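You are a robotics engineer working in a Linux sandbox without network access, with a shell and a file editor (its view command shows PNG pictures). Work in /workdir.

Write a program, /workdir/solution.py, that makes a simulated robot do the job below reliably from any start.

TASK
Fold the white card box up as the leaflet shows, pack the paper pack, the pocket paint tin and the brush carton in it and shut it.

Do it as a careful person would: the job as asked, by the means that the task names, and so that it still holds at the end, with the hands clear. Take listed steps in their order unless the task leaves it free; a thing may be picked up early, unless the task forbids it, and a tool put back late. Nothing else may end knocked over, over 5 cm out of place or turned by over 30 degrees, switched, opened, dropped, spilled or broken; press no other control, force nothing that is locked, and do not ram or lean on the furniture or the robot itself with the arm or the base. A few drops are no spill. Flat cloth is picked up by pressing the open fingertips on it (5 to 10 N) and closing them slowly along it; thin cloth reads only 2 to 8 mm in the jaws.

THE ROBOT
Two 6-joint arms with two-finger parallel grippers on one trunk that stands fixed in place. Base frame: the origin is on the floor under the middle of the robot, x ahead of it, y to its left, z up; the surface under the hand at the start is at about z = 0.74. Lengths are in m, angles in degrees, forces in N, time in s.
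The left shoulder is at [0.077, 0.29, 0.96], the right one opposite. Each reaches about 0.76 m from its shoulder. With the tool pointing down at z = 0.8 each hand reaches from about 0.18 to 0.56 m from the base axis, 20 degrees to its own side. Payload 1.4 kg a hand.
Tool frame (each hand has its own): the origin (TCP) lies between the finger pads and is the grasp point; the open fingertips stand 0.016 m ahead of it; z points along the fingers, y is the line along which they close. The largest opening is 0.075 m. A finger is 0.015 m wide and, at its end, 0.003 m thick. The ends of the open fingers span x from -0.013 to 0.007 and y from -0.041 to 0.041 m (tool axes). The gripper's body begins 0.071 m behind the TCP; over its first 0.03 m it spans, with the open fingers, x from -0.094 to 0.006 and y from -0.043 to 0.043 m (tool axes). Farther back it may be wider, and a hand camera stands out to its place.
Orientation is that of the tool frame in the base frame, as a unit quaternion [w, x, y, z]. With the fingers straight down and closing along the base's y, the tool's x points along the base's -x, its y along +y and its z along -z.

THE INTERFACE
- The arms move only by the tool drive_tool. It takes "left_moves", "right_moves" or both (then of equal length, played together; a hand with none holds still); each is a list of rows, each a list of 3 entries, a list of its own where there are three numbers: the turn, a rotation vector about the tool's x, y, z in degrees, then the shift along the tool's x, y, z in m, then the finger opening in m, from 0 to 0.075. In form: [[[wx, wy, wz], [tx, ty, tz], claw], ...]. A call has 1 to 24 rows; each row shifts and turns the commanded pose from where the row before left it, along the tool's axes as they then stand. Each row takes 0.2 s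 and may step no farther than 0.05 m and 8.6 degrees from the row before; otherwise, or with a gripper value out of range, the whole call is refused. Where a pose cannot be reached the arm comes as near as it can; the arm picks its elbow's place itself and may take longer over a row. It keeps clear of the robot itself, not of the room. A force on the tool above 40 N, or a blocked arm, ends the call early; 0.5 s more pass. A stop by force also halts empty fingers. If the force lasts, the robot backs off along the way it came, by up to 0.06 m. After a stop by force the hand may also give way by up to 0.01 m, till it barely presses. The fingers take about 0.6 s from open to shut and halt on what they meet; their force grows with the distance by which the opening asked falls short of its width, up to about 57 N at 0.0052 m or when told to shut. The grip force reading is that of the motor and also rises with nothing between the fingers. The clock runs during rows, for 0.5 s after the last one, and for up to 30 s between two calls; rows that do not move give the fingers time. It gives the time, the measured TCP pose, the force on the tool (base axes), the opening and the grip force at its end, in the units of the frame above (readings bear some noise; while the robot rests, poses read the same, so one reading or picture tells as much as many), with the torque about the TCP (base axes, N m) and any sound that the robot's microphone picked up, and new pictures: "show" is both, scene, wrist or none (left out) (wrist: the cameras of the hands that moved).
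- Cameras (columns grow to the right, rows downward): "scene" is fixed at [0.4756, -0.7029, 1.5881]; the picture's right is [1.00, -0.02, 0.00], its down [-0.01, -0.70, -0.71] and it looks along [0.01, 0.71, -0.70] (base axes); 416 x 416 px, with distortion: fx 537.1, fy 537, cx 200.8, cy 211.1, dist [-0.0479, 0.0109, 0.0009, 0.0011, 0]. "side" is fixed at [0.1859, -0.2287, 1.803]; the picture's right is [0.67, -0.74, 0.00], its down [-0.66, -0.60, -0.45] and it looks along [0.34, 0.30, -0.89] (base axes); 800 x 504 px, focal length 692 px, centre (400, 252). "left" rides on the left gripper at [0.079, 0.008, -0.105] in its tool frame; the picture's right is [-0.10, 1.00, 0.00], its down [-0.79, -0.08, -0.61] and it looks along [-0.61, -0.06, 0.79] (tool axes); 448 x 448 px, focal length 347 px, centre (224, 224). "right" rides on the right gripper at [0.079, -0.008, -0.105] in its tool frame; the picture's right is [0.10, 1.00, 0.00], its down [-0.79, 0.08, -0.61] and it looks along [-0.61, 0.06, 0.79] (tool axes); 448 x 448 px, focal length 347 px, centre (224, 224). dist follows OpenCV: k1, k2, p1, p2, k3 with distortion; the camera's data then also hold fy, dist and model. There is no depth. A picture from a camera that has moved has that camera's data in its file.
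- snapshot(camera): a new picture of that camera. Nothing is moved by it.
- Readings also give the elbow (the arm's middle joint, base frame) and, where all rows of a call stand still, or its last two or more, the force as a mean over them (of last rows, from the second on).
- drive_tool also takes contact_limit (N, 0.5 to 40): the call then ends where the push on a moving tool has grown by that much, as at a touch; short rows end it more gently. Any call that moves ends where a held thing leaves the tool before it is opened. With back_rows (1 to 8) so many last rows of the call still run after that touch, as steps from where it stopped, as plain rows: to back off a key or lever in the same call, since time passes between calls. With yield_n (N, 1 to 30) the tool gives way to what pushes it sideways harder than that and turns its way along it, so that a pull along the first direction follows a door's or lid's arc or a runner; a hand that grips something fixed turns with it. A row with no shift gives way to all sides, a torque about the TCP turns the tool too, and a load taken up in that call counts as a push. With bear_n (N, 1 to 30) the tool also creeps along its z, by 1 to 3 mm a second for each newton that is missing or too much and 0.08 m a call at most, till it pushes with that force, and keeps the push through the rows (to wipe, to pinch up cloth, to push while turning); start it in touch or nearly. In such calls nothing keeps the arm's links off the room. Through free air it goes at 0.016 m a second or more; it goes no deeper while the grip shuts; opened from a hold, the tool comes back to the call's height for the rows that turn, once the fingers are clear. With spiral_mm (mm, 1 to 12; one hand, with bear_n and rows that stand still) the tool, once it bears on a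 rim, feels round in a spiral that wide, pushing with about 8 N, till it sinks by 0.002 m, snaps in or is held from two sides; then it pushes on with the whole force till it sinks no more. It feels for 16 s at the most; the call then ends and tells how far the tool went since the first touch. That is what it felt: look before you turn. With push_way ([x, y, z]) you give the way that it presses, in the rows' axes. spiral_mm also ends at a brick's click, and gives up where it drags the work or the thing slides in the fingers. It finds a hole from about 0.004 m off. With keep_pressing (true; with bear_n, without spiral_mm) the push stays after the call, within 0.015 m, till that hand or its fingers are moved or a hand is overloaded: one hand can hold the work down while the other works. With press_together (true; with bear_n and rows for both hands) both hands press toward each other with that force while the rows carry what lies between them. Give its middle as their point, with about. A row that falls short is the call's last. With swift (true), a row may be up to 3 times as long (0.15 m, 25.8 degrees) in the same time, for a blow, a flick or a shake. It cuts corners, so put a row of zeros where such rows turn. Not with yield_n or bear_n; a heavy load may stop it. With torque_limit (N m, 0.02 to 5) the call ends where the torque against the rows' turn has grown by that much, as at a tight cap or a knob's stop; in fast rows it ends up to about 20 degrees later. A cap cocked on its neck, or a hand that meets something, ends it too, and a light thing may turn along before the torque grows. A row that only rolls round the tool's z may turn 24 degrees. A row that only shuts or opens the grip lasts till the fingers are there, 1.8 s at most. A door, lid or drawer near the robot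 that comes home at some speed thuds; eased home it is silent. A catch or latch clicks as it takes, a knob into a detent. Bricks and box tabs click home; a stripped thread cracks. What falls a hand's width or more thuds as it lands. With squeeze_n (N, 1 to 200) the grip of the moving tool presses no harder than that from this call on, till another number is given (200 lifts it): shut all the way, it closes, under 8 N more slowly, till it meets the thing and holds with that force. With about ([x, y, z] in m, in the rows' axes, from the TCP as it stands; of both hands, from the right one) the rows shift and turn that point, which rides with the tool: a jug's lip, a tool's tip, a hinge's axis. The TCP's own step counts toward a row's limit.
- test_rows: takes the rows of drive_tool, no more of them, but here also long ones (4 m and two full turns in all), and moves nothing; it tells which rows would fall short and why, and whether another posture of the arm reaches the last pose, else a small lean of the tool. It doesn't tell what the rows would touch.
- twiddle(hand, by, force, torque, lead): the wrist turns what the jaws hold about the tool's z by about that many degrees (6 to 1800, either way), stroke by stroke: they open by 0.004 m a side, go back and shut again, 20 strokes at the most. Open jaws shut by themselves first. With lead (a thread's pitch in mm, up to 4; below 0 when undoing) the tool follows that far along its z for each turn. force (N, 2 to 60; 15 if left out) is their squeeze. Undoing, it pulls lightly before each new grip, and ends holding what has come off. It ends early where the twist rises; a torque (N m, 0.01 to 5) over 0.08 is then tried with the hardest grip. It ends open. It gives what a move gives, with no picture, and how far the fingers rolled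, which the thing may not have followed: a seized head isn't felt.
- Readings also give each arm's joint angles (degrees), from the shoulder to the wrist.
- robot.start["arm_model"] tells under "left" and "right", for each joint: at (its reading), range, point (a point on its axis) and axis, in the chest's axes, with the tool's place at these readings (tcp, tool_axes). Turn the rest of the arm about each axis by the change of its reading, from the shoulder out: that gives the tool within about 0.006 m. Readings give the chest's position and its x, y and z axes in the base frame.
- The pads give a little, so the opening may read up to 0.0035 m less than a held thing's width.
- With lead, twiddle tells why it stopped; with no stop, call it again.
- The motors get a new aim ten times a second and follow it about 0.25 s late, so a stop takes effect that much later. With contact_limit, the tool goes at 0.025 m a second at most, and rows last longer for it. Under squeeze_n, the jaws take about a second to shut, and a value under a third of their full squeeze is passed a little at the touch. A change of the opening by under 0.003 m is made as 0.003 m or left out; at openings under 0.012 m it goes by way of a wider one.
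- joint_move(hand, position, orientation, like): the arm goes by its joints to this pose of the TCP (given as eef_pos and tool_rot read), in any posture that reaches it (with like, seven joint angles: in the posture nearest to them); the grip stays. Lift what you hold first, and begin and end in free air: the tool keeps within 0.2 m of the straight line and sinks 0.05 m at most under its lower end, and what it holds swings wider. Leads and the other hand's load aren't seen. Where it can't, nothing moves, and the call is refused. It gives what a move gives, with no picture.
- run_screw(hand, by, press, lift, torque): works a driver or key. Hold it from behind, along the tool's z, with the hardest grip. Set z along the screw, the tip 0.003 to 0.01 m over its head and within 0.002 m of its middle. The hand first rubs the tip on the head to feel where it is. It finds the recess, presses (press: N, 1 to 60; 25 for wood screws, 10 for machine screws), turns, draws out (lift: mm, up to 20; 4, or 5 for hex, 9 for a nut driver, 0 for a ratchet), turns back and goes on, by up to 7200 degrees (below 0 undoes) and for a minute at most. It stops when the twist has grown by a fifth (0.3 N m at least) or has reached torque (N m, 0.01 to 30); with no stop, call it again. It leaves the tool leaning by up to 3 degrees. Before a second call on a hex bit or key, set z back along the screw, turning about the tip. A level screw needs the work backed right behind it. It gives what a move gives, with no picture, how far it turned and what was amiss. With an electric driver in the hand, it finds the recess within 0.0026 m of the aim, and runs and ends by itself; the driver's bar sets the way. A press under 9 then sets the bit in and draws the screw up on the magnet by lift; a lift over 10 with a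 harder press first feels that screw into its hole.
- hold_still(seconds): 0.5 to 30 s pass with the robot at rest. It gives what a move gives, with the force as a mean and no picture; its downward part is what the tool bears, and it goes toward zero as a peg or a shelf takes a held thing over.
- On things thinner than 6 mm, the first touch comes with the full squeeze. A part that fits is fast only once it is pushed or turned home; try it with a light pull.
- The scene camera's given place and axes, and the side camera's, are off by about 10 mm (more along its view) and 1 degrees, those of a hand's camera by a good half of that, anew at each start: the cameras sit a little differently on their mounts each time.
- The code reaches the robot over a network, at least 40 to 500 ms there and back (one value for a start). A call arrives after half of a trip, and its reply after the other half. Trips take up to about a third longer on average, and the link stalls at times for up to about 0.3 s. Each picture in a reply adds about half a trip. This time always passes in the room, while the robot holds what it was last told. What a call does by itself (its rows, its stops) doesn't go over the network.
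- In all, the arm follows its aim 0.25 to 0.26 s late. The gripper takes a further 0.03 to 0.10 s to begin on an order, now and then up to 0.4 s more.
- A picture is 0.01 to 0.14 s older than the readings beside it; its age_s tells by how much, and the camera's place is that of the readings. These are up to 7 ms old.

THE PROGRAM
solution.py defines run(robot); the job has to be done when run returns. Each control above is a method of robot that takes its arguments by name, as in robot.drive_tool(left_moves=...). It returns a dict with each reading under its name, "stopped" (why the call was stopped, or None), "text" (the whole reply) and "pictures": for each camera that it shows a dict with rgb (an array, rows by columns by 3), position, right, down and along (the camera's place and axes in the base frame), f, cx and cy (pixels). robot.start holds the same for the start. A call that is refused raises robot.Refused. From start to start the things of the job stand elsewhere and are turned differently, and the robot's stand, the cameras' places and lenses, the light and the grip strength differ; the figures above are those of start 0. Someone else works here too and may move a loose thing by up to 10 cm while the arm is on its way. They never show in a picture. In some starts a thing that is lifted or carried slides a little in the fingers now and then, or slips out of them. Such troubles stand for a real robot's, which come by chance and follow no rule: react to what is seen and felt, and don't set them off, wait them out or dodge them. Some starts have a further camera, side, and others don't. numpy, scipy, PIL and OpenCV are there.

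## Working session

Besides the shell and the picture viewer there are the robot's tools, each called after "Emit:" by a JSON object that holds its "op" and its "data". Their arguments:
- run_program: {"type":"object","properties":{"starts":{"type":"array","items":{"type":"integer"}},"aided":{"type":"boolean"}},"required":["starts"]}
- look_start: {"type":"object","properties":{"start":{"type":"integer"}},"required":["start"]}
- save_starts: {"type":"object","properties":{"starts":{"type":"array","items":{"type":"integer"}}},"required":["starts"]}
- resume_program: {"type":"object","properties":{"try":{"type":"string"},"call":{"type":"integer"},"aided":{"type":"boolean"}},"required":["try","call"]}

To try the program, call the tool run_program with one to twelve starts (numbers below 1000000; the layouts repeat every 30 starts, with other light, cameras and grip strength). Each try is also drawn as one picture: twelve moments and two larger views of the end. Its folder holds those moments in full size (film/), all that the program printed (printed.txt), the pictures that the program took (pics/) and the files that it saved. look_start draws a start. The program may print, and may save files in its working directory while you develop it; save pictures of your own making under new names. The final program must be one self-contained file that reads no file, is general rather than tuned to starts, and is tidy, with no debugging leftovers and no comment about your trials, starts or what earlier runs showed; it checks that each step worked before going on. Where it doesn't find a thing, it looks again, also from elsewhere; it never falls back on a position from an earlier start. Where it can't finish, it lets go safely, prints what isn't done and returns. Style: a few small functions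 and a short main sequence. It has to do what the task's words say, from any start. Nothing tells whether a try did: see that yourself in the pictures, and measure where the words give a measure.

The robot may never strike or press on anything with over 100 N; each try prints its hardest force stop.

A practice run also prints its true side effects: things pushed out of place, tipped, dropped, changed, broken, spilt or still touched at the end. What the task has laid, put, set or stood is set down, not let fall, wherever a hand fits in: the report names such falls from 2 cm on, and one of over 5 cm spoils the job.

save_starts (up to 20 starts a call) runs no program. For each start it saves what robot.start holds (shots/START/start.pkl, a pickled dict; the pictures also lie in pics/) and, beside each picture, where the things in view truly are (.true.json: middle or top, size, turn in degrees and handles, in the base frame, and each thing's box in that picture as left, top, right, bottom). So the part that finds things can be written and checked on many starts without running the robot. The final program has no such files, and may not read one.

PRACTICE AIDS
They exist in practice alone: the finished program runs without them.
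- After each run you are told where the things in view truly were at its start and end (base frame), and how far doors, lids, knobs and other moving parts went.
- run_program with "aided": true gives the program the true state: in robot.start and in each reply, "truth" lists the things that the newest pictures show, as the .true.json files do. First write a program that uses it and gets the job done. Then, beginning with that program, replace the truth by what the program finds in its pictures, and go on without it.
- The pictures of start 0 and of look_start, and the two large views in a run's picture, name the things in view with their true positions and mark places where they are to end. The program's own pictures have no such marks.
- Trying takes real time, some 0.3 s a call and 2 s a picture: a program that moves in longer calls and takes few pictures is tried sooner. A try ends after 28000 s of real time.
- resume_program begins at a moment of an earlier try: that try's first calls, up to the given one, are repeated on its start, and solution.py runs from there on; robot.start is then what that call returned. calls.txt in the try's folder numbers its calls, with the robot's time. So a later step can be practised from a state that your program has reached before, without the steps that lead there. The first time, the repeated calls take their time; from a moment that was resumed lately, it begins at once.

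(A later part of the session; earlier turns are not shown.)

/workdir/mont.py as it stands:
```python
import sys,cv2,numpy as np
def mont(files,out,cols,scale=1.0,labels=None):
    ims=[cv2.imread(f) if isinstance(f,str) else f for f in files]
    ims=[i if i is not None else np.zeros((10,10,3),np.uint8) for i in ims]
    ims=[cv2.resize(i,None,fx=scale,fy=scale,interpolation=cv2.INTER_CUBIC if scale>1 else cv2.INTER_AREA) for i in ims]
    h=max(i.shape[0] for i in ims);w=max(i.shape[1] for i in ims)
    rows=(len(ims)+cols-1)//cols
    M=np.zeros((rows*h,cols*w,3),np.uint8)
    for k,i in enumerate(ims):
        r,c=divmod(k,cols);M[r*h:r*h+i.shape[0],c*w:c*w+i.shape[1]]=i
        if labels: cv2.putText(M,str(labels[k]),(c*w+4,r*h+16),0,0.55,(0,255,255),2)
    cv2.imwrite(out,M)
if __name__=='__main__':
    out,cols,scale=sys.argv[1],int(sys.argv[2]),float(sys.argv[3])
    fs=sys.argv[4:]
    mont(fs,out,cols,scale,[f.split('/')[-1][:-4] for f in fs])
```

View /workdir/runs/003_start0/film.png

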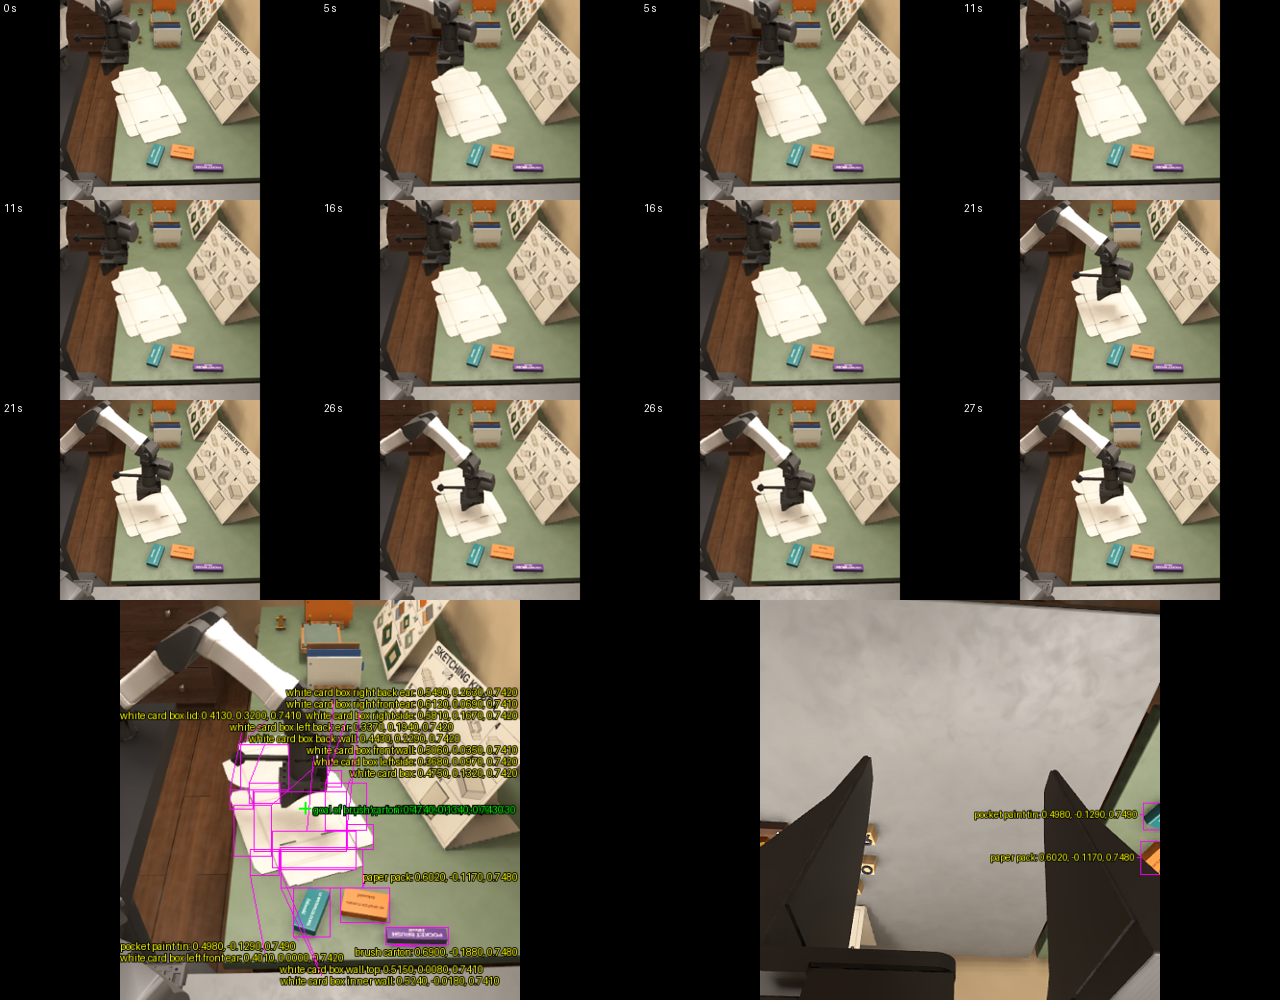

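```bash
cd /workdir; cat > lib.py <<'E'
import numpy as np, cv2, pickle, re
from scipy.spatial.transform import Rotation as Rot
np.set_printoptions(precision=4,suppress=True,linewidth=200)
def unit(v): v=np.asarray(v,float); return v/np.linalg.norm(v)
def q2R(q): return Rot.from_quat([q[1],q[2],q[3],q[0]]).as_matrix()
def R2q(R): x,y,z,w=Rot.from_matrix(R).as_quat(); return [w,x,y,z]
def rv(v): return Rot.from_rotvec(v).as_matrix()
def Rz(a): return rv([0,0,np.radians(a)])
def frame(z,x=None,y=None):
    z=unit(z)
    if x is not None:
        x=np.asarray(x,float); x=unit(x-z*(x@z)); y=np.cross(z,x)
    else:
        y=np.asarray(y,float); y=unit(y-z*(y@z)); x=np.cross(y,z)
    return np.c_[x,y,z]
class Kin:
    def __init__(s,start,h):
        m=start['arm_model'][h]; k=[0,1,3,4,5,6]
        s.at=np.array(m['at'])[k]; s.rng=np.array(m['range'])[k]
        c=np.array(start['chest position'])
        s.pt=np.array(m['point'])[k]+c; s.ax=np.array([unit(m['axis'][i]) for i in k])
        s.tcp=np.array(m['tcp'])+c; s.R0=np.array(m['tool_axes']).T
        u,_,v=np.linalg.svd(s.R0); s.R0=u@v
    def fk(s,q,full=False):
        R=np.eye(3);t=np.zeros(3);P=[];A=[]
        for i in range(6):
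            P.append(R@s.pt[i]+t);A.append(R@s.ax[i])
            Q=rv(s.ax[i]*np.radians(q[i]-s.at[i]))
            t=R@(s.pt[i]-Q@s.pt[i])+t;R=R@Q
        p=R@s.tcp+t
        return (p,R@s.R0,np.array(P),np.array(A)) if full else (p,R@s.R0)
    def jac(s,q):
        p,R,P,A=s.fk(q,True)
        return np.r_[np.cross(A,p-P).T,A.T]
    def ik(s,p,R,q=None,it=60):
        q=s.at.copy() if q is None else np.array(q,float)
        for _ in range(it):
            p1,R1,P,A=s.fk(q,True)
            e=np.r_[p-p1,0.2*Rot.from_matrix(R@R1.T).as_rotvec()]
            if np.abs(e).max()<1e-4: break
            J=np.r_[np.cross(A,p1-P).T,0.2*A.T]
            d=np.degrees(np.linalg.solve(J.T@J+1e-4*np.eye(6),J.T@e))
            d*=min(1,25/np.abs(d).max())
            q=np.clip(q+d,s.rng[:,0],s.rng[:,1])
        return q,np.linalg.norm(e)
class Bot:
    def __init__(s,robot,cmd=None):
        s.r=robot; s.last=robot.start; s.truth={}
        s.cmd={h:[np.array(s.last[h+'_eef_pos']),q2R(s.last[h+'_tool_rot']),s.last[h+'_grip_width']] for h in('left','right')}
        if cmd: s.cmd=cmd
        s.n=0; s.log=[]
        s.note(s.last)
    def note(s,r):
        for t in r.get('truth') or []: s.truth[t['name'].replace('white card box ','')]=t
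    def pose(s,h): return np.array(s.last[h+'_eef_pos']),q2R(s.last[h+'_tool_rot'])
    def q(s,h): return np.array(s.last[h+'_joint angles'])[[0,1,3,4,5,6]]
    def force(s,h): return np.array(s.last[h+'_ft_force'])
    def path(s,h,way,step,turn):
        p,R,g=s.cmd[h]; out=[]
        for w in way:
            p1=p if w[0] is None else np.asarray(w[0],float); R1=R if len(w)<2 or w[1] is None else w[1]; g1=g if len(w)<3 or w[2] is None else w[2]
            d=Rot.from_matrix(R.T@R1).as_rotvec()
            n=int(max(1,np.ceil(np.linalg.norm(p1-p)/step),np.ceil(np.degrees(np.linalg.norm(d))/turn)))
            for k in range(1,n+1): out.append([p+(p1-p)*k/n,R@rv(d*k/n),g1])
            p,R,g=p1,R1,g1
        return out
    def go(s,left=None,right=None,step=0.03,turn=8,**kw):
        ways={h:([w] if isinstance(w,tuple) else w) for h,w in(('left',left),('right',right)) if w is not None}
        P={h:s.path(h,w,step,turn) for h,w in ways.items()}
        n=max(map(len,P.values()))
        for h in P: P[h]+= [P[h][-1]]*(n-len(P[h]))
        show=kw.pop('show',None)
        for a in range(0,n,24):
            args={}
            for h in P:
                p,R,g=s.cmd[h];rows=[]
                for p1,R1,g1 in P[h][a:a+24]:
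                    rows.append([np.degrees(Rot.from_matrix(R.T@R1).as_rotvec()).tolist(),(R.T@(p1-p)).tolist(),float(g1)]);p,R=p1,R1
                args[h+'_moves']=rows
            if show and a+24>=n: args['show']=show
            r=s.r.drive_tool(**args,**kw); s.last=r; s.note(r); s.n+=1
            if r['stopped']:
                print('STOP',r['stopped'])
                m=re.search(r'row (\d+)',r['stopped']); k=int(m.group(1))-1 if m else 0
                for h in P:
                    p0=s.cmd[h][0] if k==0 else P[h][a+k-1][0]; p1,R1,g1=P[h][a+k]
                    d=p1-p0; t=(s.pose(h)[0]-p0)@d/max(d@d,1e-12)
                    s.cmd[h]=[p0+t*d,R1,g1]
                return r
            for h in P: s.cmd[h]=list(P[h][min(a+24,n)-1])
            for l in r['text'].split('\n'):
                if 'short' in l or 'sound' in l or 'heard' in l: print('   ',l)
        return r
    def snap(s,*cams):
        for c in cams:
            r=s.r.snapshot(camera=c); s.note(r); s.n+=1
        return r['pictures'].get(c)
    def save(s,name='cmd'):
        pickle.dump(s.cmd,open(f'{name}_{s.n}.pkl','wb'))
    def angles(s): return {k:t['now'] for k,t in s.truth.items() if 'now' in t and abs(t['now'])>0.5}
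E
cat > solution.py <<'E'
import sys; sys.path.insert(0,'/workdir')
from lib import *
def run(robot):
    b=Bot(robot)
    # right hand camera looks at the left gripper
    L=np.array([0.42,0.06,0.86]); D=frame([0,0,-1],x=[-1,0,0])
    look=unit([0.0,1,-0.25])
    # camera axis in tool = (-.61,.06,.79)
    Rr=frame([0.1,0.62,-0.78],x=[0,-1,0])
    b.go(left=(L,D,0.075),right=(np.array([0.40,-0.16,0.84]),Rr,0.075))
    b.snap('right','left','side')
    print(b.q('left'),b.q('right'))
    b.go(left=(L,D,0.0)); b.go(left=(L,D,0.0)); b.snap('right','left')
    b.go(left=(L,Rz(-80)@D,0.0)); b.snap('right')
    b.go(left=(L,Rz(-80)@D,0.075)); b.go(left=(None,)); b.snap('right')
    b.go(left=(L,Rz(-80)@D,0.035)); b.go(left=(None,)); b.snap('right')
    print(b.q('left'),b.q('right'))
    b.go(left=(L,Rz(80)@D,0.075)); b.snap('right','scene')
    print(b.q('left'),b.q('right'))
E
```

```text
(no output)
```

Emit:
{"op": "run_program", "data": {"starts": [0], "aided": true}}

```text
start 0: the program ran to its end; ended at 18 s after 19 calls; force stops 0; side effects: none; picture: runs/004_start0/film.png
truly, at the start (base frame, m): white card box middle [0.475, 0.132, 0.741], turned 18.0 degrees; paper pack middle [0.602, -0.117, 0.748], turned 168.0 degrees; white card box inside top [0.474, 0.134, 0.743], turned 18.0 degrees; pocket paint tin middle [0.498, -0.129, 0.749], turned -110.0 degrees; brush carton middle [0.69, -0.188, 0.748], turned 177.0 degrees; white card box left side middle [0.368, 0.097, 0.741], turned to 0.0 degrees (shut 90.0, open 0.0); white card box left back ear middle [0.337, 0.194, 0.741], turned to 0.0 degrees (shut 90.0, open 0.0); white card box left front ear middle [0.401, 0.0, 0.741], turned to -0.0 degrees (shut 90.0, open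 0.0); white card box back wall middle [0.443, 0.229, 0.741], turned to -0.0 degrees (shut 90.0, open 0.0); white card box left lid wing middle [0.316, 0.292, 0.741], turned to 0.0 degrees (shut 90.0, open 0.0); white card box front wall middle [0.506, 0.035, 0.741], turned to -0.0 degrees (shut 90.0, open 0.0); white card box lid middle [0.413, 0.32, 0.741], turned to -0.0 degrees (shut 90.0, open 0.0); white card box wall top middle [0.515, 0.008, 0.741], turned to -0.0 degrees (shut 90.0, open 0.0); white card box inner wall middle [0.524, -0.018, 0.741], turned to -0.0 degrees (shut 90.0, open 0.0); white card box right side middle [0.581, 0.167, 0.741], turned to -0.0 degrees (shut 90.0, open 0.0); white card box right back ear middle [0.549, 0.263, 0.741], turned to 0.0 degrees (shut 90.0, open 0.0)
truly, at the end (base frame, m): white card box middle [0.475, 0.132, 0.741], turned 18.0 degrees; paper pack middle [0.602, -0.117, 0.748], turned 168.0 degrees; white card box inside top [0.474, 0.134, 0.743], turned 18.0 degrees; pocket paint tin middle [0.498, -0.129, 0.749], turned -110.0 degrees; brush carton middle [0.69, -0.188, 0.748], turned 177.0 degrees; white card box left side middle [0.368, 0.097, 0.741], turned to 0.0 degrees (shut 90.0, open 0.0); white card box left front ear middle [0.401, 0.0, 0.741], turned to -0.0 degrees (shut 90.0, open 0.0); white card box front wall middle [0.506, 0.035, 0.741], turned to -0.0 degrees (shut 90.0, open 0.0); white card box wall top middle [0.515, 0.008, 0.741], turned to -0.0 degrees (shut 90.0, open 0.0); white card box inner wall middle [0.524, -0.018, 0.741], turned to -0.0 degrees (shut 90.0, open 0.0); white card box left back ear middle [0.337, 0.194, 0.741], turned to 0.0 degrees (shut 90.0, open 0.0);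 white card box back wall middle [0.443, 0.229, 0.741], turned to -0.0 degrees (shut 90.0, open 0.0); white card box right side middle [0.581, 0.167, 0.741], turned to -0.0 degrees (shut 90.0, open 0.0); white card box right front ear middle [0.612, 0.069, 0.741], turned to -0.0 degrees (shut 90.0, open 0.0); white card box right back ear middle [0.549, 0.263, 0.741], turned to 0.0 degrees (shut 90.0, open 0.0); white card box left lid wing middle [0.316, 0.292, 0.741], turned to 0.0 degrees (shut 90.0, open 0.0)
truly, parts that move: white card box left side turns from 90 (shut) to 0 (open) degrees: 0 at the start, 0 to 0 on the way, 0 at the end; white card box left back ear turns from 90 (shut) to 0 (open) degrees: 0 at the start, 0 to 0 on the way, 0 at the end; white card box left front ear turns from 90 (shut) to 0 (open) degrees: -0 at the start, -0 to -0 on the way, -0 at the end; white card box back wall turns from 90 (shut) to 0 (open) degrees: -0 at the start, -0 to -0 on the way, -0 at the end; white card box left lid wing turns from 90 (shut) to 0 (open) degrees: 0 at the start, 0 to 0 on the way, 0 at the end; white card box front wall turns from 90 (shut) to 0 (open) degrees: -0 at the start, -0 to -0 on the way, -0 at the end; white card box lid turns from 90 (shut) to 0 (open) degrees: -0 at the start, -0 to -0 on the way, -0 at the end; white card box wall top turns from 90 (shut) to 0 (open) degrees: -0 at the start, -0 to -0 on the way, -0 at the end
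[31.  48.  63.3 69.1 89.6 31.1] [ 12.3  16.5 122.3  25.9  55.6 -72.9]
[ 37.3  49.1  64.3  68.2  89.5 -42. ] [ 12.3  16.6 122.2  25.3  55.1 -73.7]
[ 28.1  37.7  83.7  60.2  89.6 106.3] [ 12.3  16.6 122.2  25.3  55.1 -73.7]
```

```bash
cd /workdir; ls runs/004_start0/pics/*.png; cat runs/004_start0/printed.txt; python3 mont.py v/a.png 4 1 $(ls runs/004_start0/pics/*right.png runs/004_start0/pics/*left.png | grep -v 000_)
```

```text
runs/004_start0/pics/000_left.png
runs/004_start0/pics/000_right.png
runs/004_start0/pics/000_scene.png
runs/004_start0/pics/000_side.png
runs/004_start0/pics/002_right.png
runs/004_start0/pics/003_left.png
runs/004_start0/pics/004_side.png
runs/004_start0/pics/008_right.png
runs/004_start0/pics/009_left.png
runs/004_start0/pics/011_right.png
runs/004_start0/pics/015_right.png
runs/004_start0/pics/018_right.png
runs/004_start0/pics/021_right.png
runs/004_start0/pics/022_scene.png
[31.  48.  63.3 69.1 89.6 31.1] [ 12.3  16.5 122.3  25.9  55.6 -72.9]
[ 37.3  49.1  64.3  68.2  89.5 -42. ] [ 12.3  16.6 122.2  25.3  55.1 -73.7]
[ 28.1  37.7  83.7  60.2  89.6 106.3] [ 12.3  16.6 122.2  25.3  55.1 -73.7]
```

View /workdir/v/a.png

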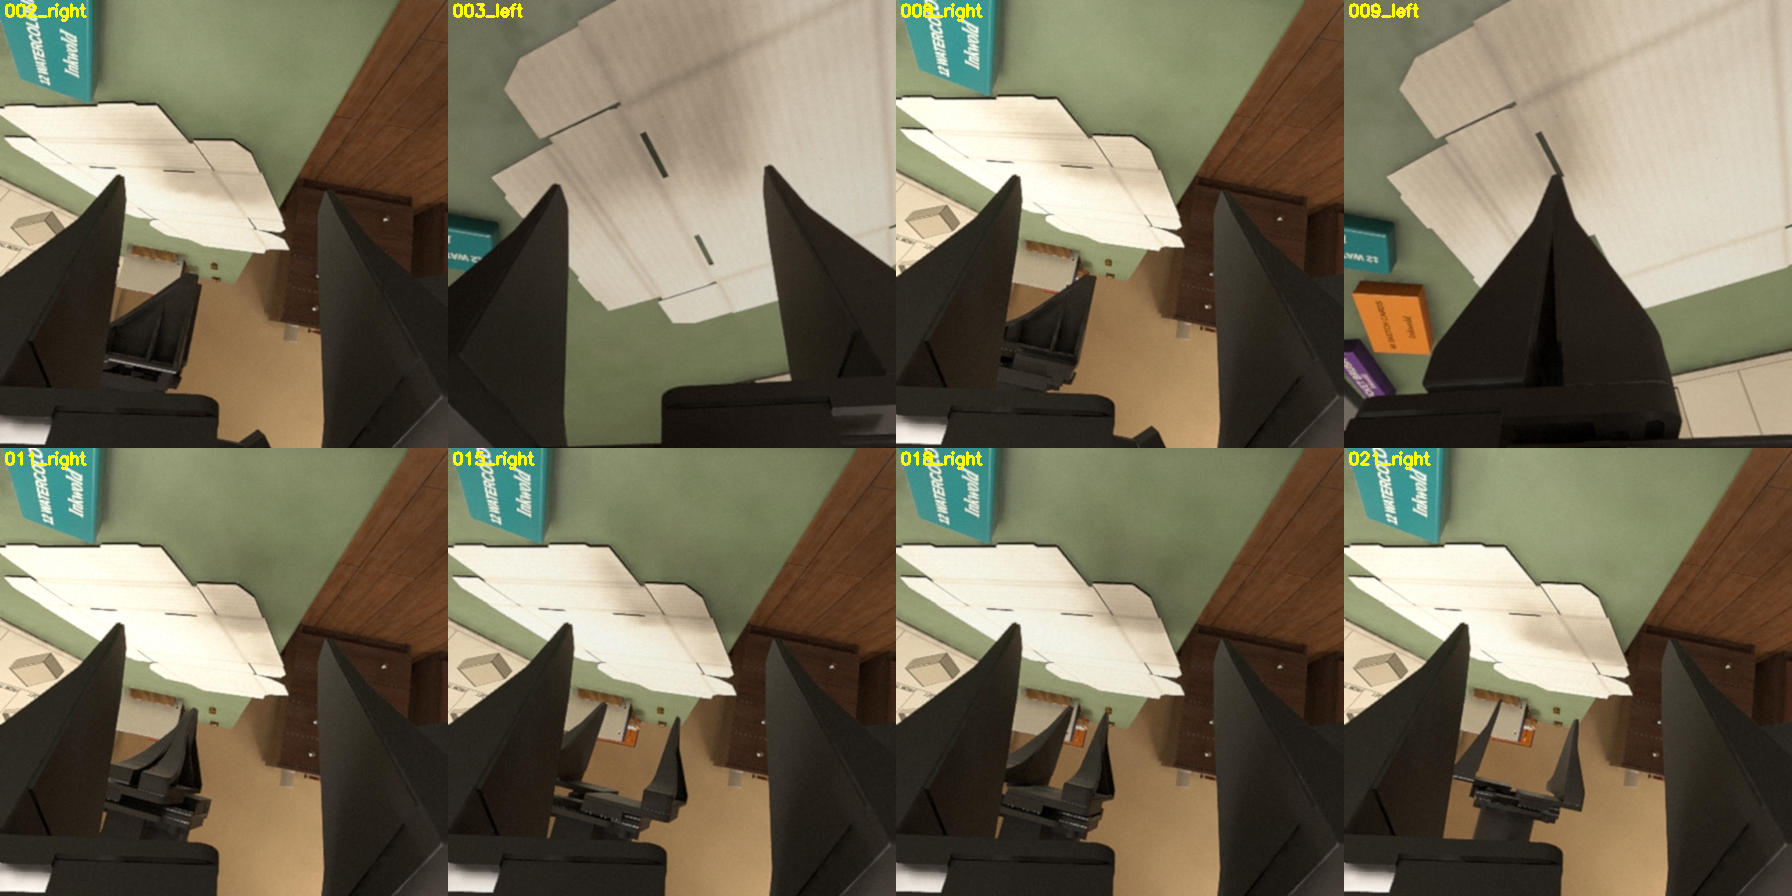

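```bash
cd /workdir; python3 - <<'E'
from mont import *
ims=[]
for n in ['008','011','015','021']:
    im=cv2.imread(f'runs/004_start0/pics/{n}_right.png')[240:400,90:270]
    im=(255*(im/255.)**0.55).astype(np.uint8)[::-1,::-1]
    ims.append(im)
mont(ims,'v/a.png',2,4)
im=cv2.imread('runs/004_start0/pics/004_side.png')[100:504,100:650]
im2=cv2.imread('runs/004_start0/pics/022_scene.png')
mont([(255*(i/255.)**0.7).astype(np.uint8) for i in (im,im2)],'v/b.png',2,1.6)
E
```

```text
(no output)
```

View /workdir/v/a.png

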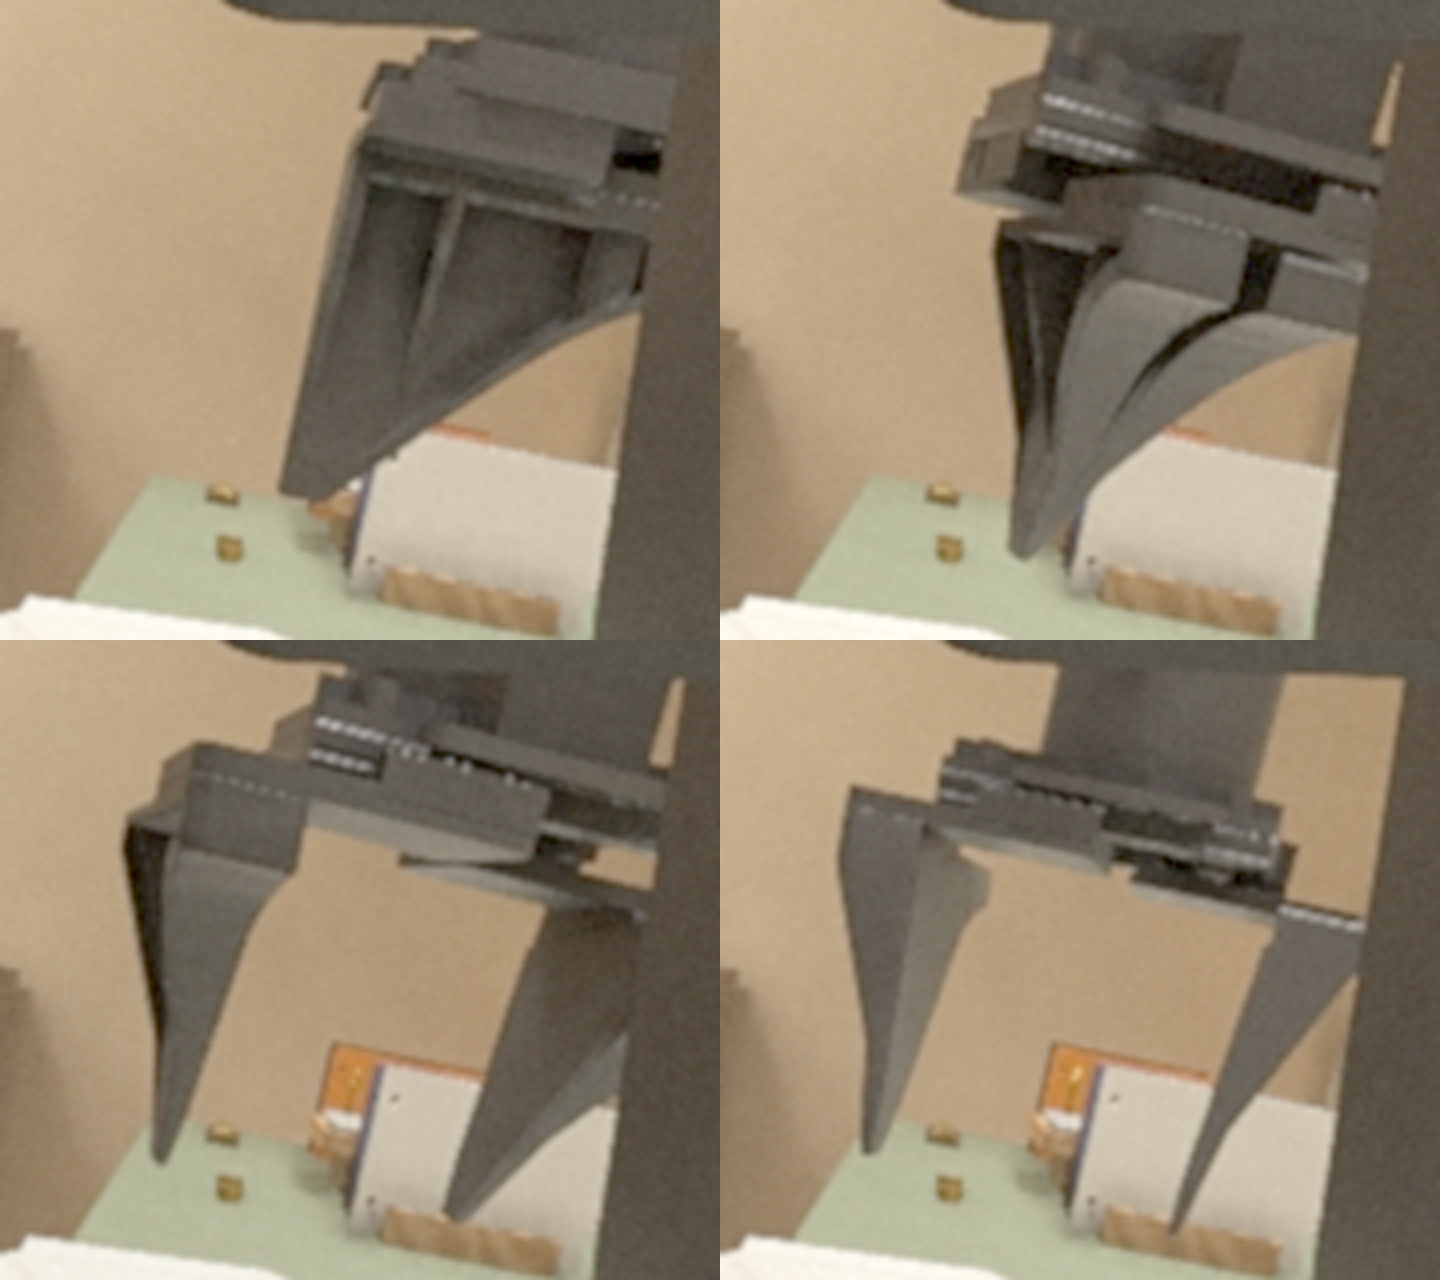

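View /workdir/v/b.png

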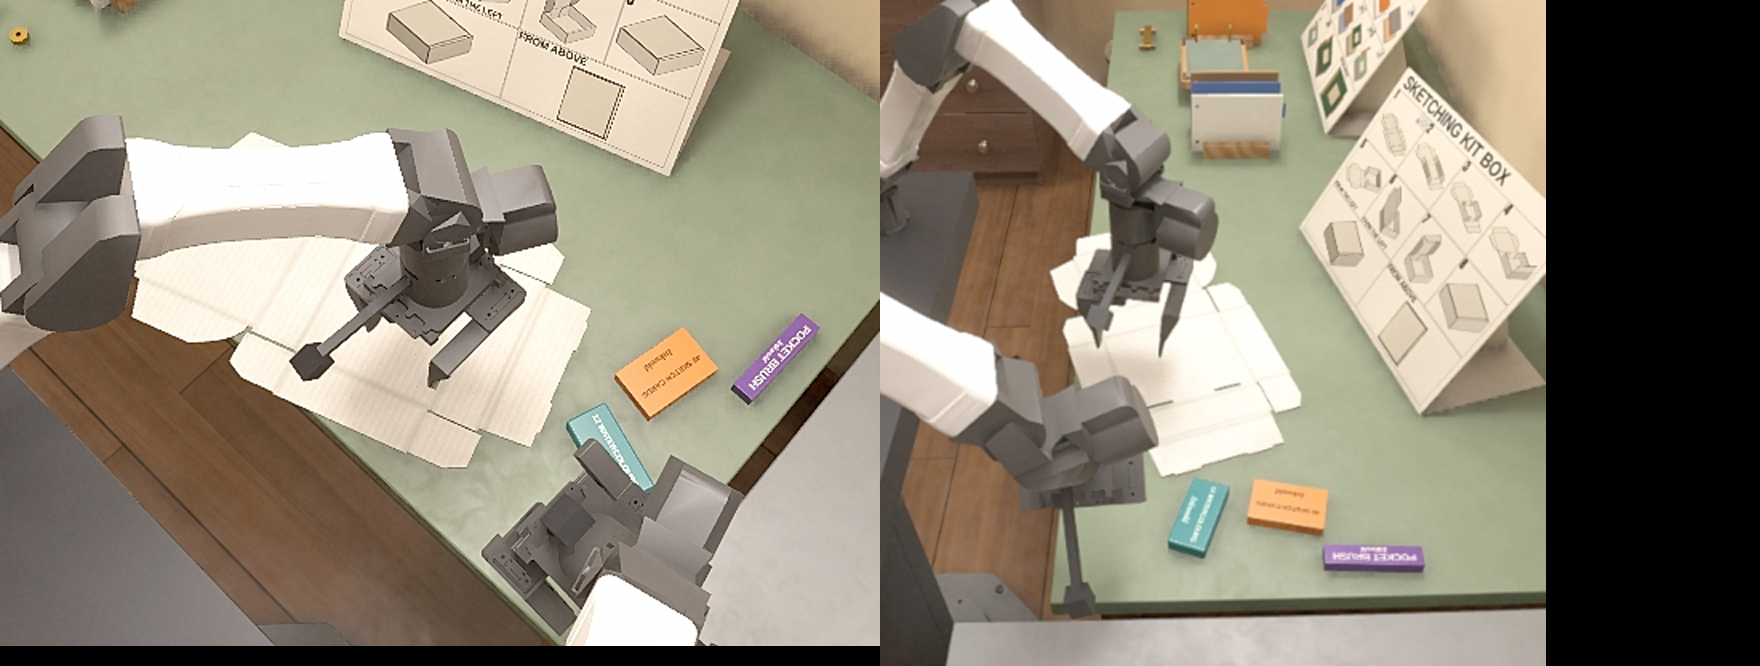

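```bash
cd /workdir; cat >> lib.py <<'E'
def boxframe(b):
    t=b.truth['white card box']; c=np.array(t['centre']); c[2]=0.74
    return c,Rz(t['yaw'])
def hand(az,lean=0,leanaz=0):
    """fingers down, blade side (-x) toward azimuth az; then the tip leans by lean toward leanaz"""
    R=Rz(az)@frame([0,0,-1],x=[-1,0,0])
    a=np.radians(leanaz)
    return rv(np.radians(lean)*np.array([np.sin(a),-np.cos(a),0]))@R
TIP=np.array([0,0,0.016])
def at(p,R,g=0.0,off=TIP): return (np.asarray(p,float)-R@off,R,g)
E
cat > solution.py <<'E'
import sys; sys.path.insert(0,'/workdir')
from lib import *
def run(robot):
    b=Bot(robot)
    c,B=boxframe(b); P=lambda x,y,z:c+B@np.array([x,y,z])
    RL=hand(-90,25,-60)
    RR=hand(90,15,60)
    def st(t=''):
        print(t,'L',B.T@(b.pose('left')[0]+b.pose('left')[1]@TIP-c),b.force('left'),'R',B.T@(b.pose('right')[0]+b.pose('right')[1]@TIP-c),b.force('right'),b.angles(),b.truth['white card box']['centre'],b.truth['white card box']['yaw'])
    b.go(left=at(P(0.0,0.06,0.08),RL),right=at(P(-0.155,-0.02,0.08),RR)); st()
    b.snap('left','right','scene')
    b.go(left=at(P(0.0,0.06,-0.015),RL),right=at(P(-0.155,-0.02,-0.006),RR),step=0.01); st()
    b.snap('left','right','scene')
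    for x in [-0.145,-0.137,-0.130]:
        b.go(right=at(P(x,-0.02,-0.004),RR),step=0.003); st(x)
    b.snap('right','scene')
    for a in [10,20,30,45]:
        r=0.043
        b.go(right=at(P(-0.0865-r*np.cos(np.radians(a)),-0.02,r*np.sin(np.radians(a))),RR),step=0.003); st(a)
    b.snap('right','scene')
    for x in [-0.10,-0.09,-0.08,-0.07]:
        b.go(right=at(P(x,-0.02,0.03),RR),step=0.003); st(x)
    b.snap('right','scene')
    b.go(right=at(P(-0.15,-0.02,0.03),RR),step=0.005); st(x)
    for i in range(3):
        b.last=robot.hold_still(seconds=3); b.note(b.last); st()
    b.snap('right','scene','left')
E
```

```text
(no output)
```

Emit:
{"op": "run_program", "data": {"starts": [6], "aided": true}}

```text
start 6: the program ran to its end; ended at 44 s after 32 calls; force stops 0; side effects: kit box is still touched; picture: runs/005_start6/film.png
truly, at the start (base frame, m): white card box middle [0.404, 0.084, 0.741], turned 2.0 degrees; paper pack middle [0.381, -0.217, 0.748], turned 167.0 degrees; white card box inside top [0.404, 0.086, 0.743], turned 2.0 degrees; pocket paint tin middle [0.246, -0.172, 0.749], turned -12.0 degrees; brush carton middle [0.505, -0.221, 0.748], turned 44.0 degrees; white card box left side middle [0.292, 0.079, 0.741], turned to 0.0 degrees (shut 90.0, open 0.0); white card box left back ear middle [0.288, 0.18, 0.741], turned to 0.0 degrees (shut 90.0, open 0.0); white card box left front ear middle [0.297, -0.023, 0.741], turned to -0.0 degrees (shut 90.0, open 0.0); white card box back wall middle [0.399, 0.186, 0.741], turned to -0.0 degrees (shut 90.0, open 0.0); white card box front wall middle [0.408, -0.018, 0.741], turned to -0.0 degrees (shut 90.0, open 0.0); white card box wall top middle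 [0.409, -0.046, 0.741], turned to -0.0 degrees (shut 90.0, open 0.0); white card box inner wall middle [0.41, -0.074, 0.741], turned to -0.0 degrees (shut 90.0, open 0.0); white card box right side middle [0.515, 0.089, 0.741], turned to 0.0 degrees (shut 90.0, open 0.0); white card box left lid wing middle [0.294, 0.281, 0.741], turned to 0.0 degrees (shut 90.0, open 0.0); white card box lid middle [0.395, 0.282, 0.741], turned to 0.0 degrees (shut 90.0, open 0.0); white card box right back ear middle [0.511, 0.19, 0.741], turned to 0.0 degrees (shut 90.0, open 0.0)
truly, at the end (base frame, m): white card box middle [0.409, 0.081, 0.741], turned 3.0 degrees; paper pack middle [0.381, -0.217, 0.748], turned 167.0 degrees; white card box inside top [0.409, 0.083, 0.743], turned 3.0 degrees; pocket paint tin middle [0.246, -0.172, 0.749], turned -12.0 degrees; brush carton middle [0.505, -0.221, 0.748], turned 44.0 degrees; white card box back wall middle [0.405, 0.183, 0.742], turned to 0.0 degrees (shut 90.0, open 0.0); white card box left side middle [0.298, 0.076, 0.742], turned to 0.1 degrees (shut 90.0, open 0.0); white card box left back ear middle [0.293, 0.178, 0.742], turned to 0.0 degrees (shut 90.0, open 0.0); white card box left front ear middle [0.302, -0.026, 0.742], turned to -0.0 degrees (shut 90.0, open 0.0); white card box right back ear middle [0.516, 0.187, 0.742], turned to 0.0 degrees (shut 90.0, open 0.0); white card box lid middle [0.401, 0.279, 0.742], turned to -0.0 degrees (shut 90.0, open 0.0); white card box right side middle [0.521, 0.086, 0.742], turned to 0.0 degrees (shut 90.0, open 0.0); white card box left lid wing middle [0.299, 0.278, 0.742], turned to -0.0 degrees (shut 90.0, open 0.0); white card box right lid wing middle [0.501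, 0.287, 0.742], turned to -0.0 degrees (shut 90.0, open 0.0); white card box front wall middle [0.414, -0.02, 0.742], turned to -0.0 degrees (shut 90.0, open 0.0); white card box wall top middle [0.415, -0.049, 0.742], turned to -0.0 degrees (shut 90.0, open 0.0)
truly, parts that move: white card box left side turns from 90 (shut) to 0 (open) degrees: 0 at the start, 0 to 0.1 on the way, 0.1 at the end; white card box left back ear turns from 90 (shut) to 0 (open) degrees: 0 at the start, 0 to 0 on the way, 0 at the end; white card box left front ear turns from 90 (shut) to 0 (open) degrees: -0 at the start, -0 to -0 on the way, -0 at the end; white card box back wall turns from 90 (shut) to 0 (open) degrees: -0 at the start, -0 to -0 on the way, 0 at the end; white card box front wall turns from 90 (shut) to 0 (open) degrees: -0 at the start, -0 to -0 on the way, -0 at the end; white card box wall top turns from 90 (shut) to 0 (open) degrees: -0 at the start, -0 to -0 on the way, -0 at the end; white card box inner wall turns from 90 (shut) to 0 (open) degrees: -0 at the start, -0 to -0 on the way, -0 at the end; white card box right side turns from 90 (shut) to 0 (open) degrees: 0 at the start, 0 to 0 on the way, 0 at the end
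 L [-0.0027  0.0616  0.0817] [ 1.   1.1 -0.1] R [-0.1566 -0.0244  0.0873] [ 0.  -0.1  0. ] {} [0.404, 0.084, 0.741] 2.0
 L [0.0012 0.0584 0.0087] [-5.9  2.5 19.8] R [-0.1523 -0.0156  0.0045] [0.2 0.1 0.2] {} [0.404, 0.084, 0.741] 2.0
-0.145 L [0.0016 0.0582 0.0087] [-5.4  3.2 18.9] R [-0.1494 -0.017   0.0023] [-3.  -2.9  1.6] {} [0.404, 0.084, 0.741] 2.0
-0.137 L [0.0017 0.058  0.0087] [-6.   1.6 19.8] R [-0.143  -0.0165  0.0022] [-2.4 -2.2  3.3] {} [0.404, 0.084, 0.741] 2.0
-0.13 L [0.002  0.0578 0.0086] [-5.3  1.9 19.3] R [-0.1383 -0.0169  0.0024] [-3.7 -2.6  2.6] {} [0.405, 0.084, 0.741] 2.0
10 L [0.003  0.0574 0.0088] [-6.6  2.2 19. ] R [-0.1371 -0.0208  0.0038] [-1.  -2.2 -0.5] {} [0.406, 0.083, 0.741] 3.0
20 L [0.0032 0.0573 0.0088] [-4.5  2.7 18.5] R [-0.1329 -0.0224  0.0068] [-1.4 -1.4 -1.2] {} [0.406, 0.083, 0.741] 3.0
30 L [0.0034 0.0573 0.0088] [-5.6  2.7 18.7] R [-0.1325 -0.0226  0.0082] [-0.8 -0.6 -1.5] {} [0.406, 0.083, 0.741] 3.0
    right hand out of reach, approached as far as the arm can: row 1 (row 1: the arm would meet the other arm; short by 0.003 m and 0.0 degrees)
45 L [0.0035 0.0572 0.0088] [-5.8  1.9 18.9] R [-0.1325 -0.0227  0.0082] [-0.5 -1.6 -1.2] {} [0.406, 0.083, 0.741] 3.0
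    right hand out of reach, approached as far as the arm can: row 1 (row 1: the arm would meet the other arm; short by 0.003 m and 0.0 degrees)
-0.1 L [0.0035 0.0569 0.009 ] [-5.9  1.7 19.5] R [-0.1325 -0.0227  0.0082] [-1.4 -1.6 -1.9] {} [0.406, 0.083, 0.741] 3.0
-0.09 L [0.0037 0.0568 0.0091] [-5.8  2.  18.9] R [-0.1325 -0.0227  0.0082] [-0.9 -1.  -1.3] {} [0.407, 0.083, 0.741] 3.0
-0.08 L [0.0039 0.0566 0.0091] [-6.8  2.2 18.7] R [-0.1325 -0.0227  0.0082] [-1.2 -1.4 -0.5] {} [0.407, 0.083, 0.741] 3.0
-0.07 L [0.0043 0.0565 0.0091] [-5.6  3.1 18.5] R [-0.1325 -0.0227  0.0083] [-1.6 -0.9 -0.3] {} [0.407, 0.082, 0.741] 3.0
    right hand out of reach, approached as far as the arm can: row 13 (row 13: the arm would meet the robot's body; short by 0.005 m and 0.0 degrees)
-0.07 L [0.0048 0.0562 0.0091] [-5.6  2.1 18. ] R [-0.1853 -0.024   0.0097] [ 1.2  3.1 -0.3] {} [0.408, 0.082, 0.741] 3.0
 L [0.0052 0.056  0.0093] [-5.3  2.9 18.2] R [-0.1852 -0.0239  0.0097] [ 2.4  3.  -0.6] {} [0.408, 0.082, 0.741] 3.0
 L [0.0057 0.0558 0.0093] [-5.6  2.6 18.2] R [-0.1852 -0.0239  0.0097] [ 2.3  2.6 -0.7] {} [0.409, 0.082, 0.741] 3.0
 L [0.0062 0.0554 0.0092] [-4.7  2.4 17.8] R [-0.1853 -0.0239  0.0097] [ 1.3  2.1 -0.7] {} [0.409, 0.081, 0.741] 3.0
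```

```bash
cd /workdir; python3 mont.py v/a.png 4 1 $(ls runs/005_start6/pics/*.png | grep -v 000_ | head -8)
```

```text
(no output)
```

View /workdir/v/a.png

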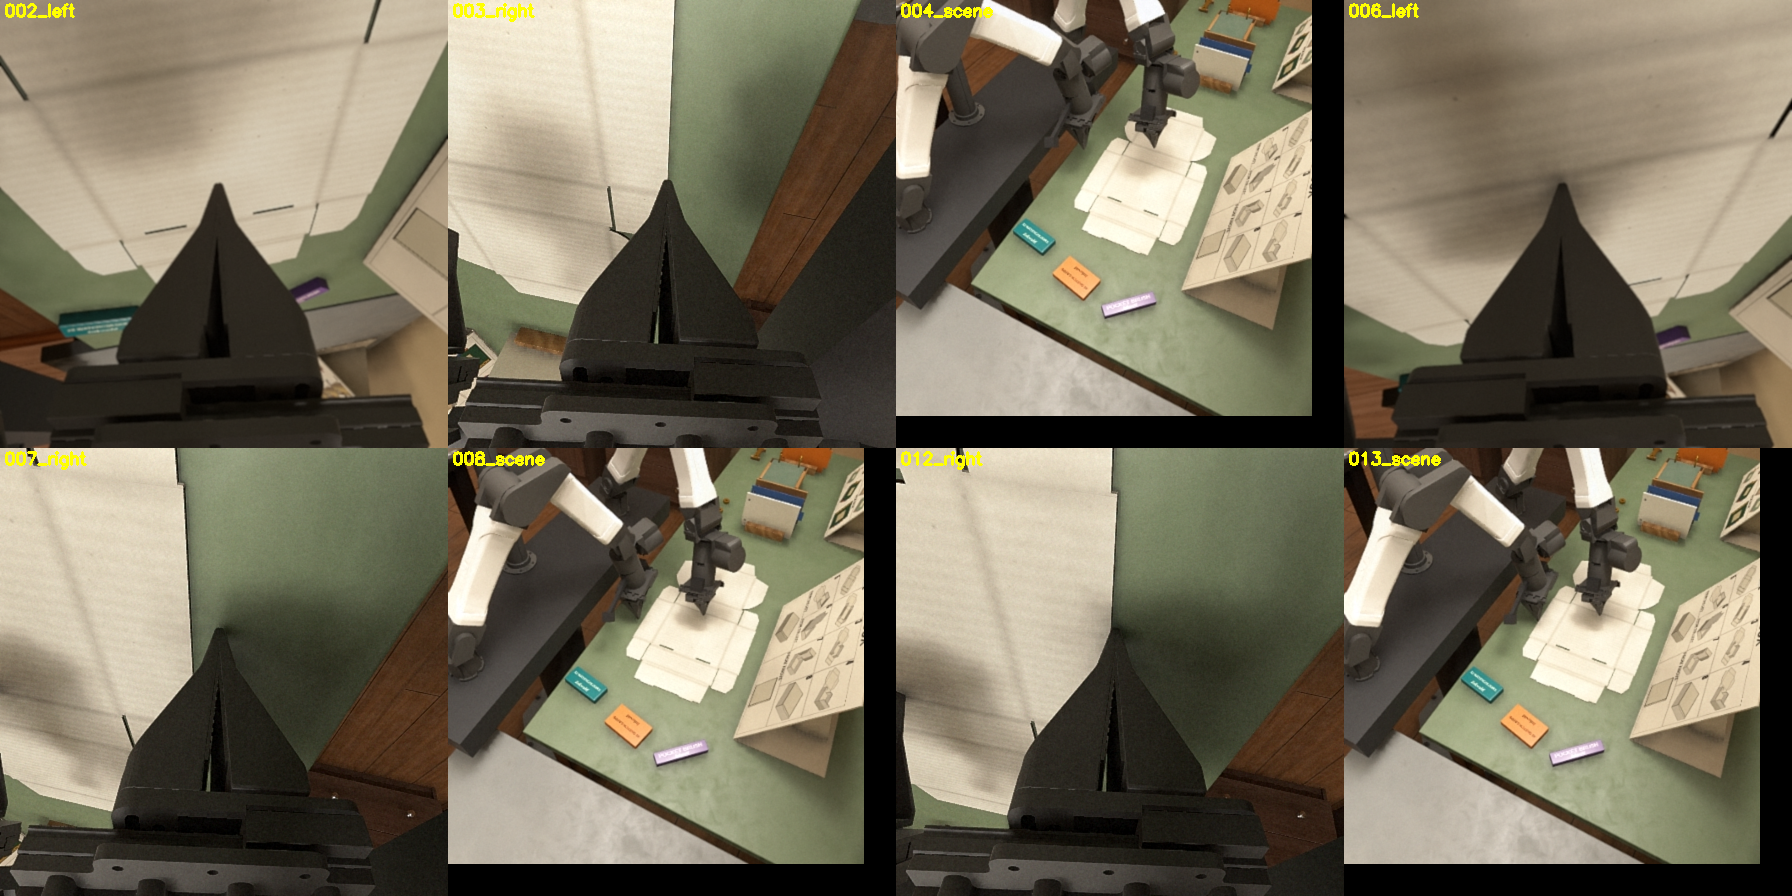

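```bash
cd /workdir; cat >> lib.py <<'E'
def status(b,c,B,t=''):
    f=lambda h:'%s %s F%s g%.0f'%(h[0].upper(),np.round(1000*B.T@(b.pose(h)[0]+b.pose(h)[1]@TIP-c),1),np.round(B.T@b.force(h)),1000*b.last[h+'_grip_width'])
    x=b.truth['white card box']
    print(b.n,t,f('left'),f('right'),b.angles(),np.round(1000*B.T@(x['centre']-c)).astype(int),x['yaw'],x['tilt'])
E
cat > solution.py <<'E'
import sys; sys.path.insert(0,'/workdir')
from lib import *
def run(robot):
    b=Bot(robot)
    c,B=boxframe(b); P=lambda x,y,z:c+B@np.array([x,y,z])
    RL=hand(-90,45,-80)
    RR=hand(90,35,80)
    st=lambda t='':status(b,c,B,t)
    b.go(left=at(P(0.03,0.06,0.08),RL),right=at(P(-0.155,-0.04,0.08),RR)); st()
    b.go(left=at(P(0.03,0.06,-0.005),RL),right=at(P(-0.155,-0.04,-0.006),RR),step=0.01); st()
    for x in [-0.145,-0.137,-0.130]:
        b.go(right=at(P(x,-0.04,-0.004),RR),step=0.003); st(x)
    b.snap('right','scene')
    for a in [10,20,30,45]:
        r=0.040
        b.go(right=at(P(-0.0865-r*np.cos(np.radians(a)),-0.04,r*np.sin(np.radians(a))),RR),step=0.003); st(a)
    b.snap('right','scene')
    for x in [-0.10,-0.09,-0.08,-0.07]:
        b.go(right=at(P(x,-0.04,0.025),RR),step=0.003); st(x)
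    b.snap('right','scene')
    b.go(right=at(P(-0.15,-0.04,0.03),RR),step=0.005); st(x)
    for i in range(3):
        b.last=robot.hold_still(seconds=3); b.note(b.last); st()
    b.snap('right','scene')
E
```

```text
(no output)
```

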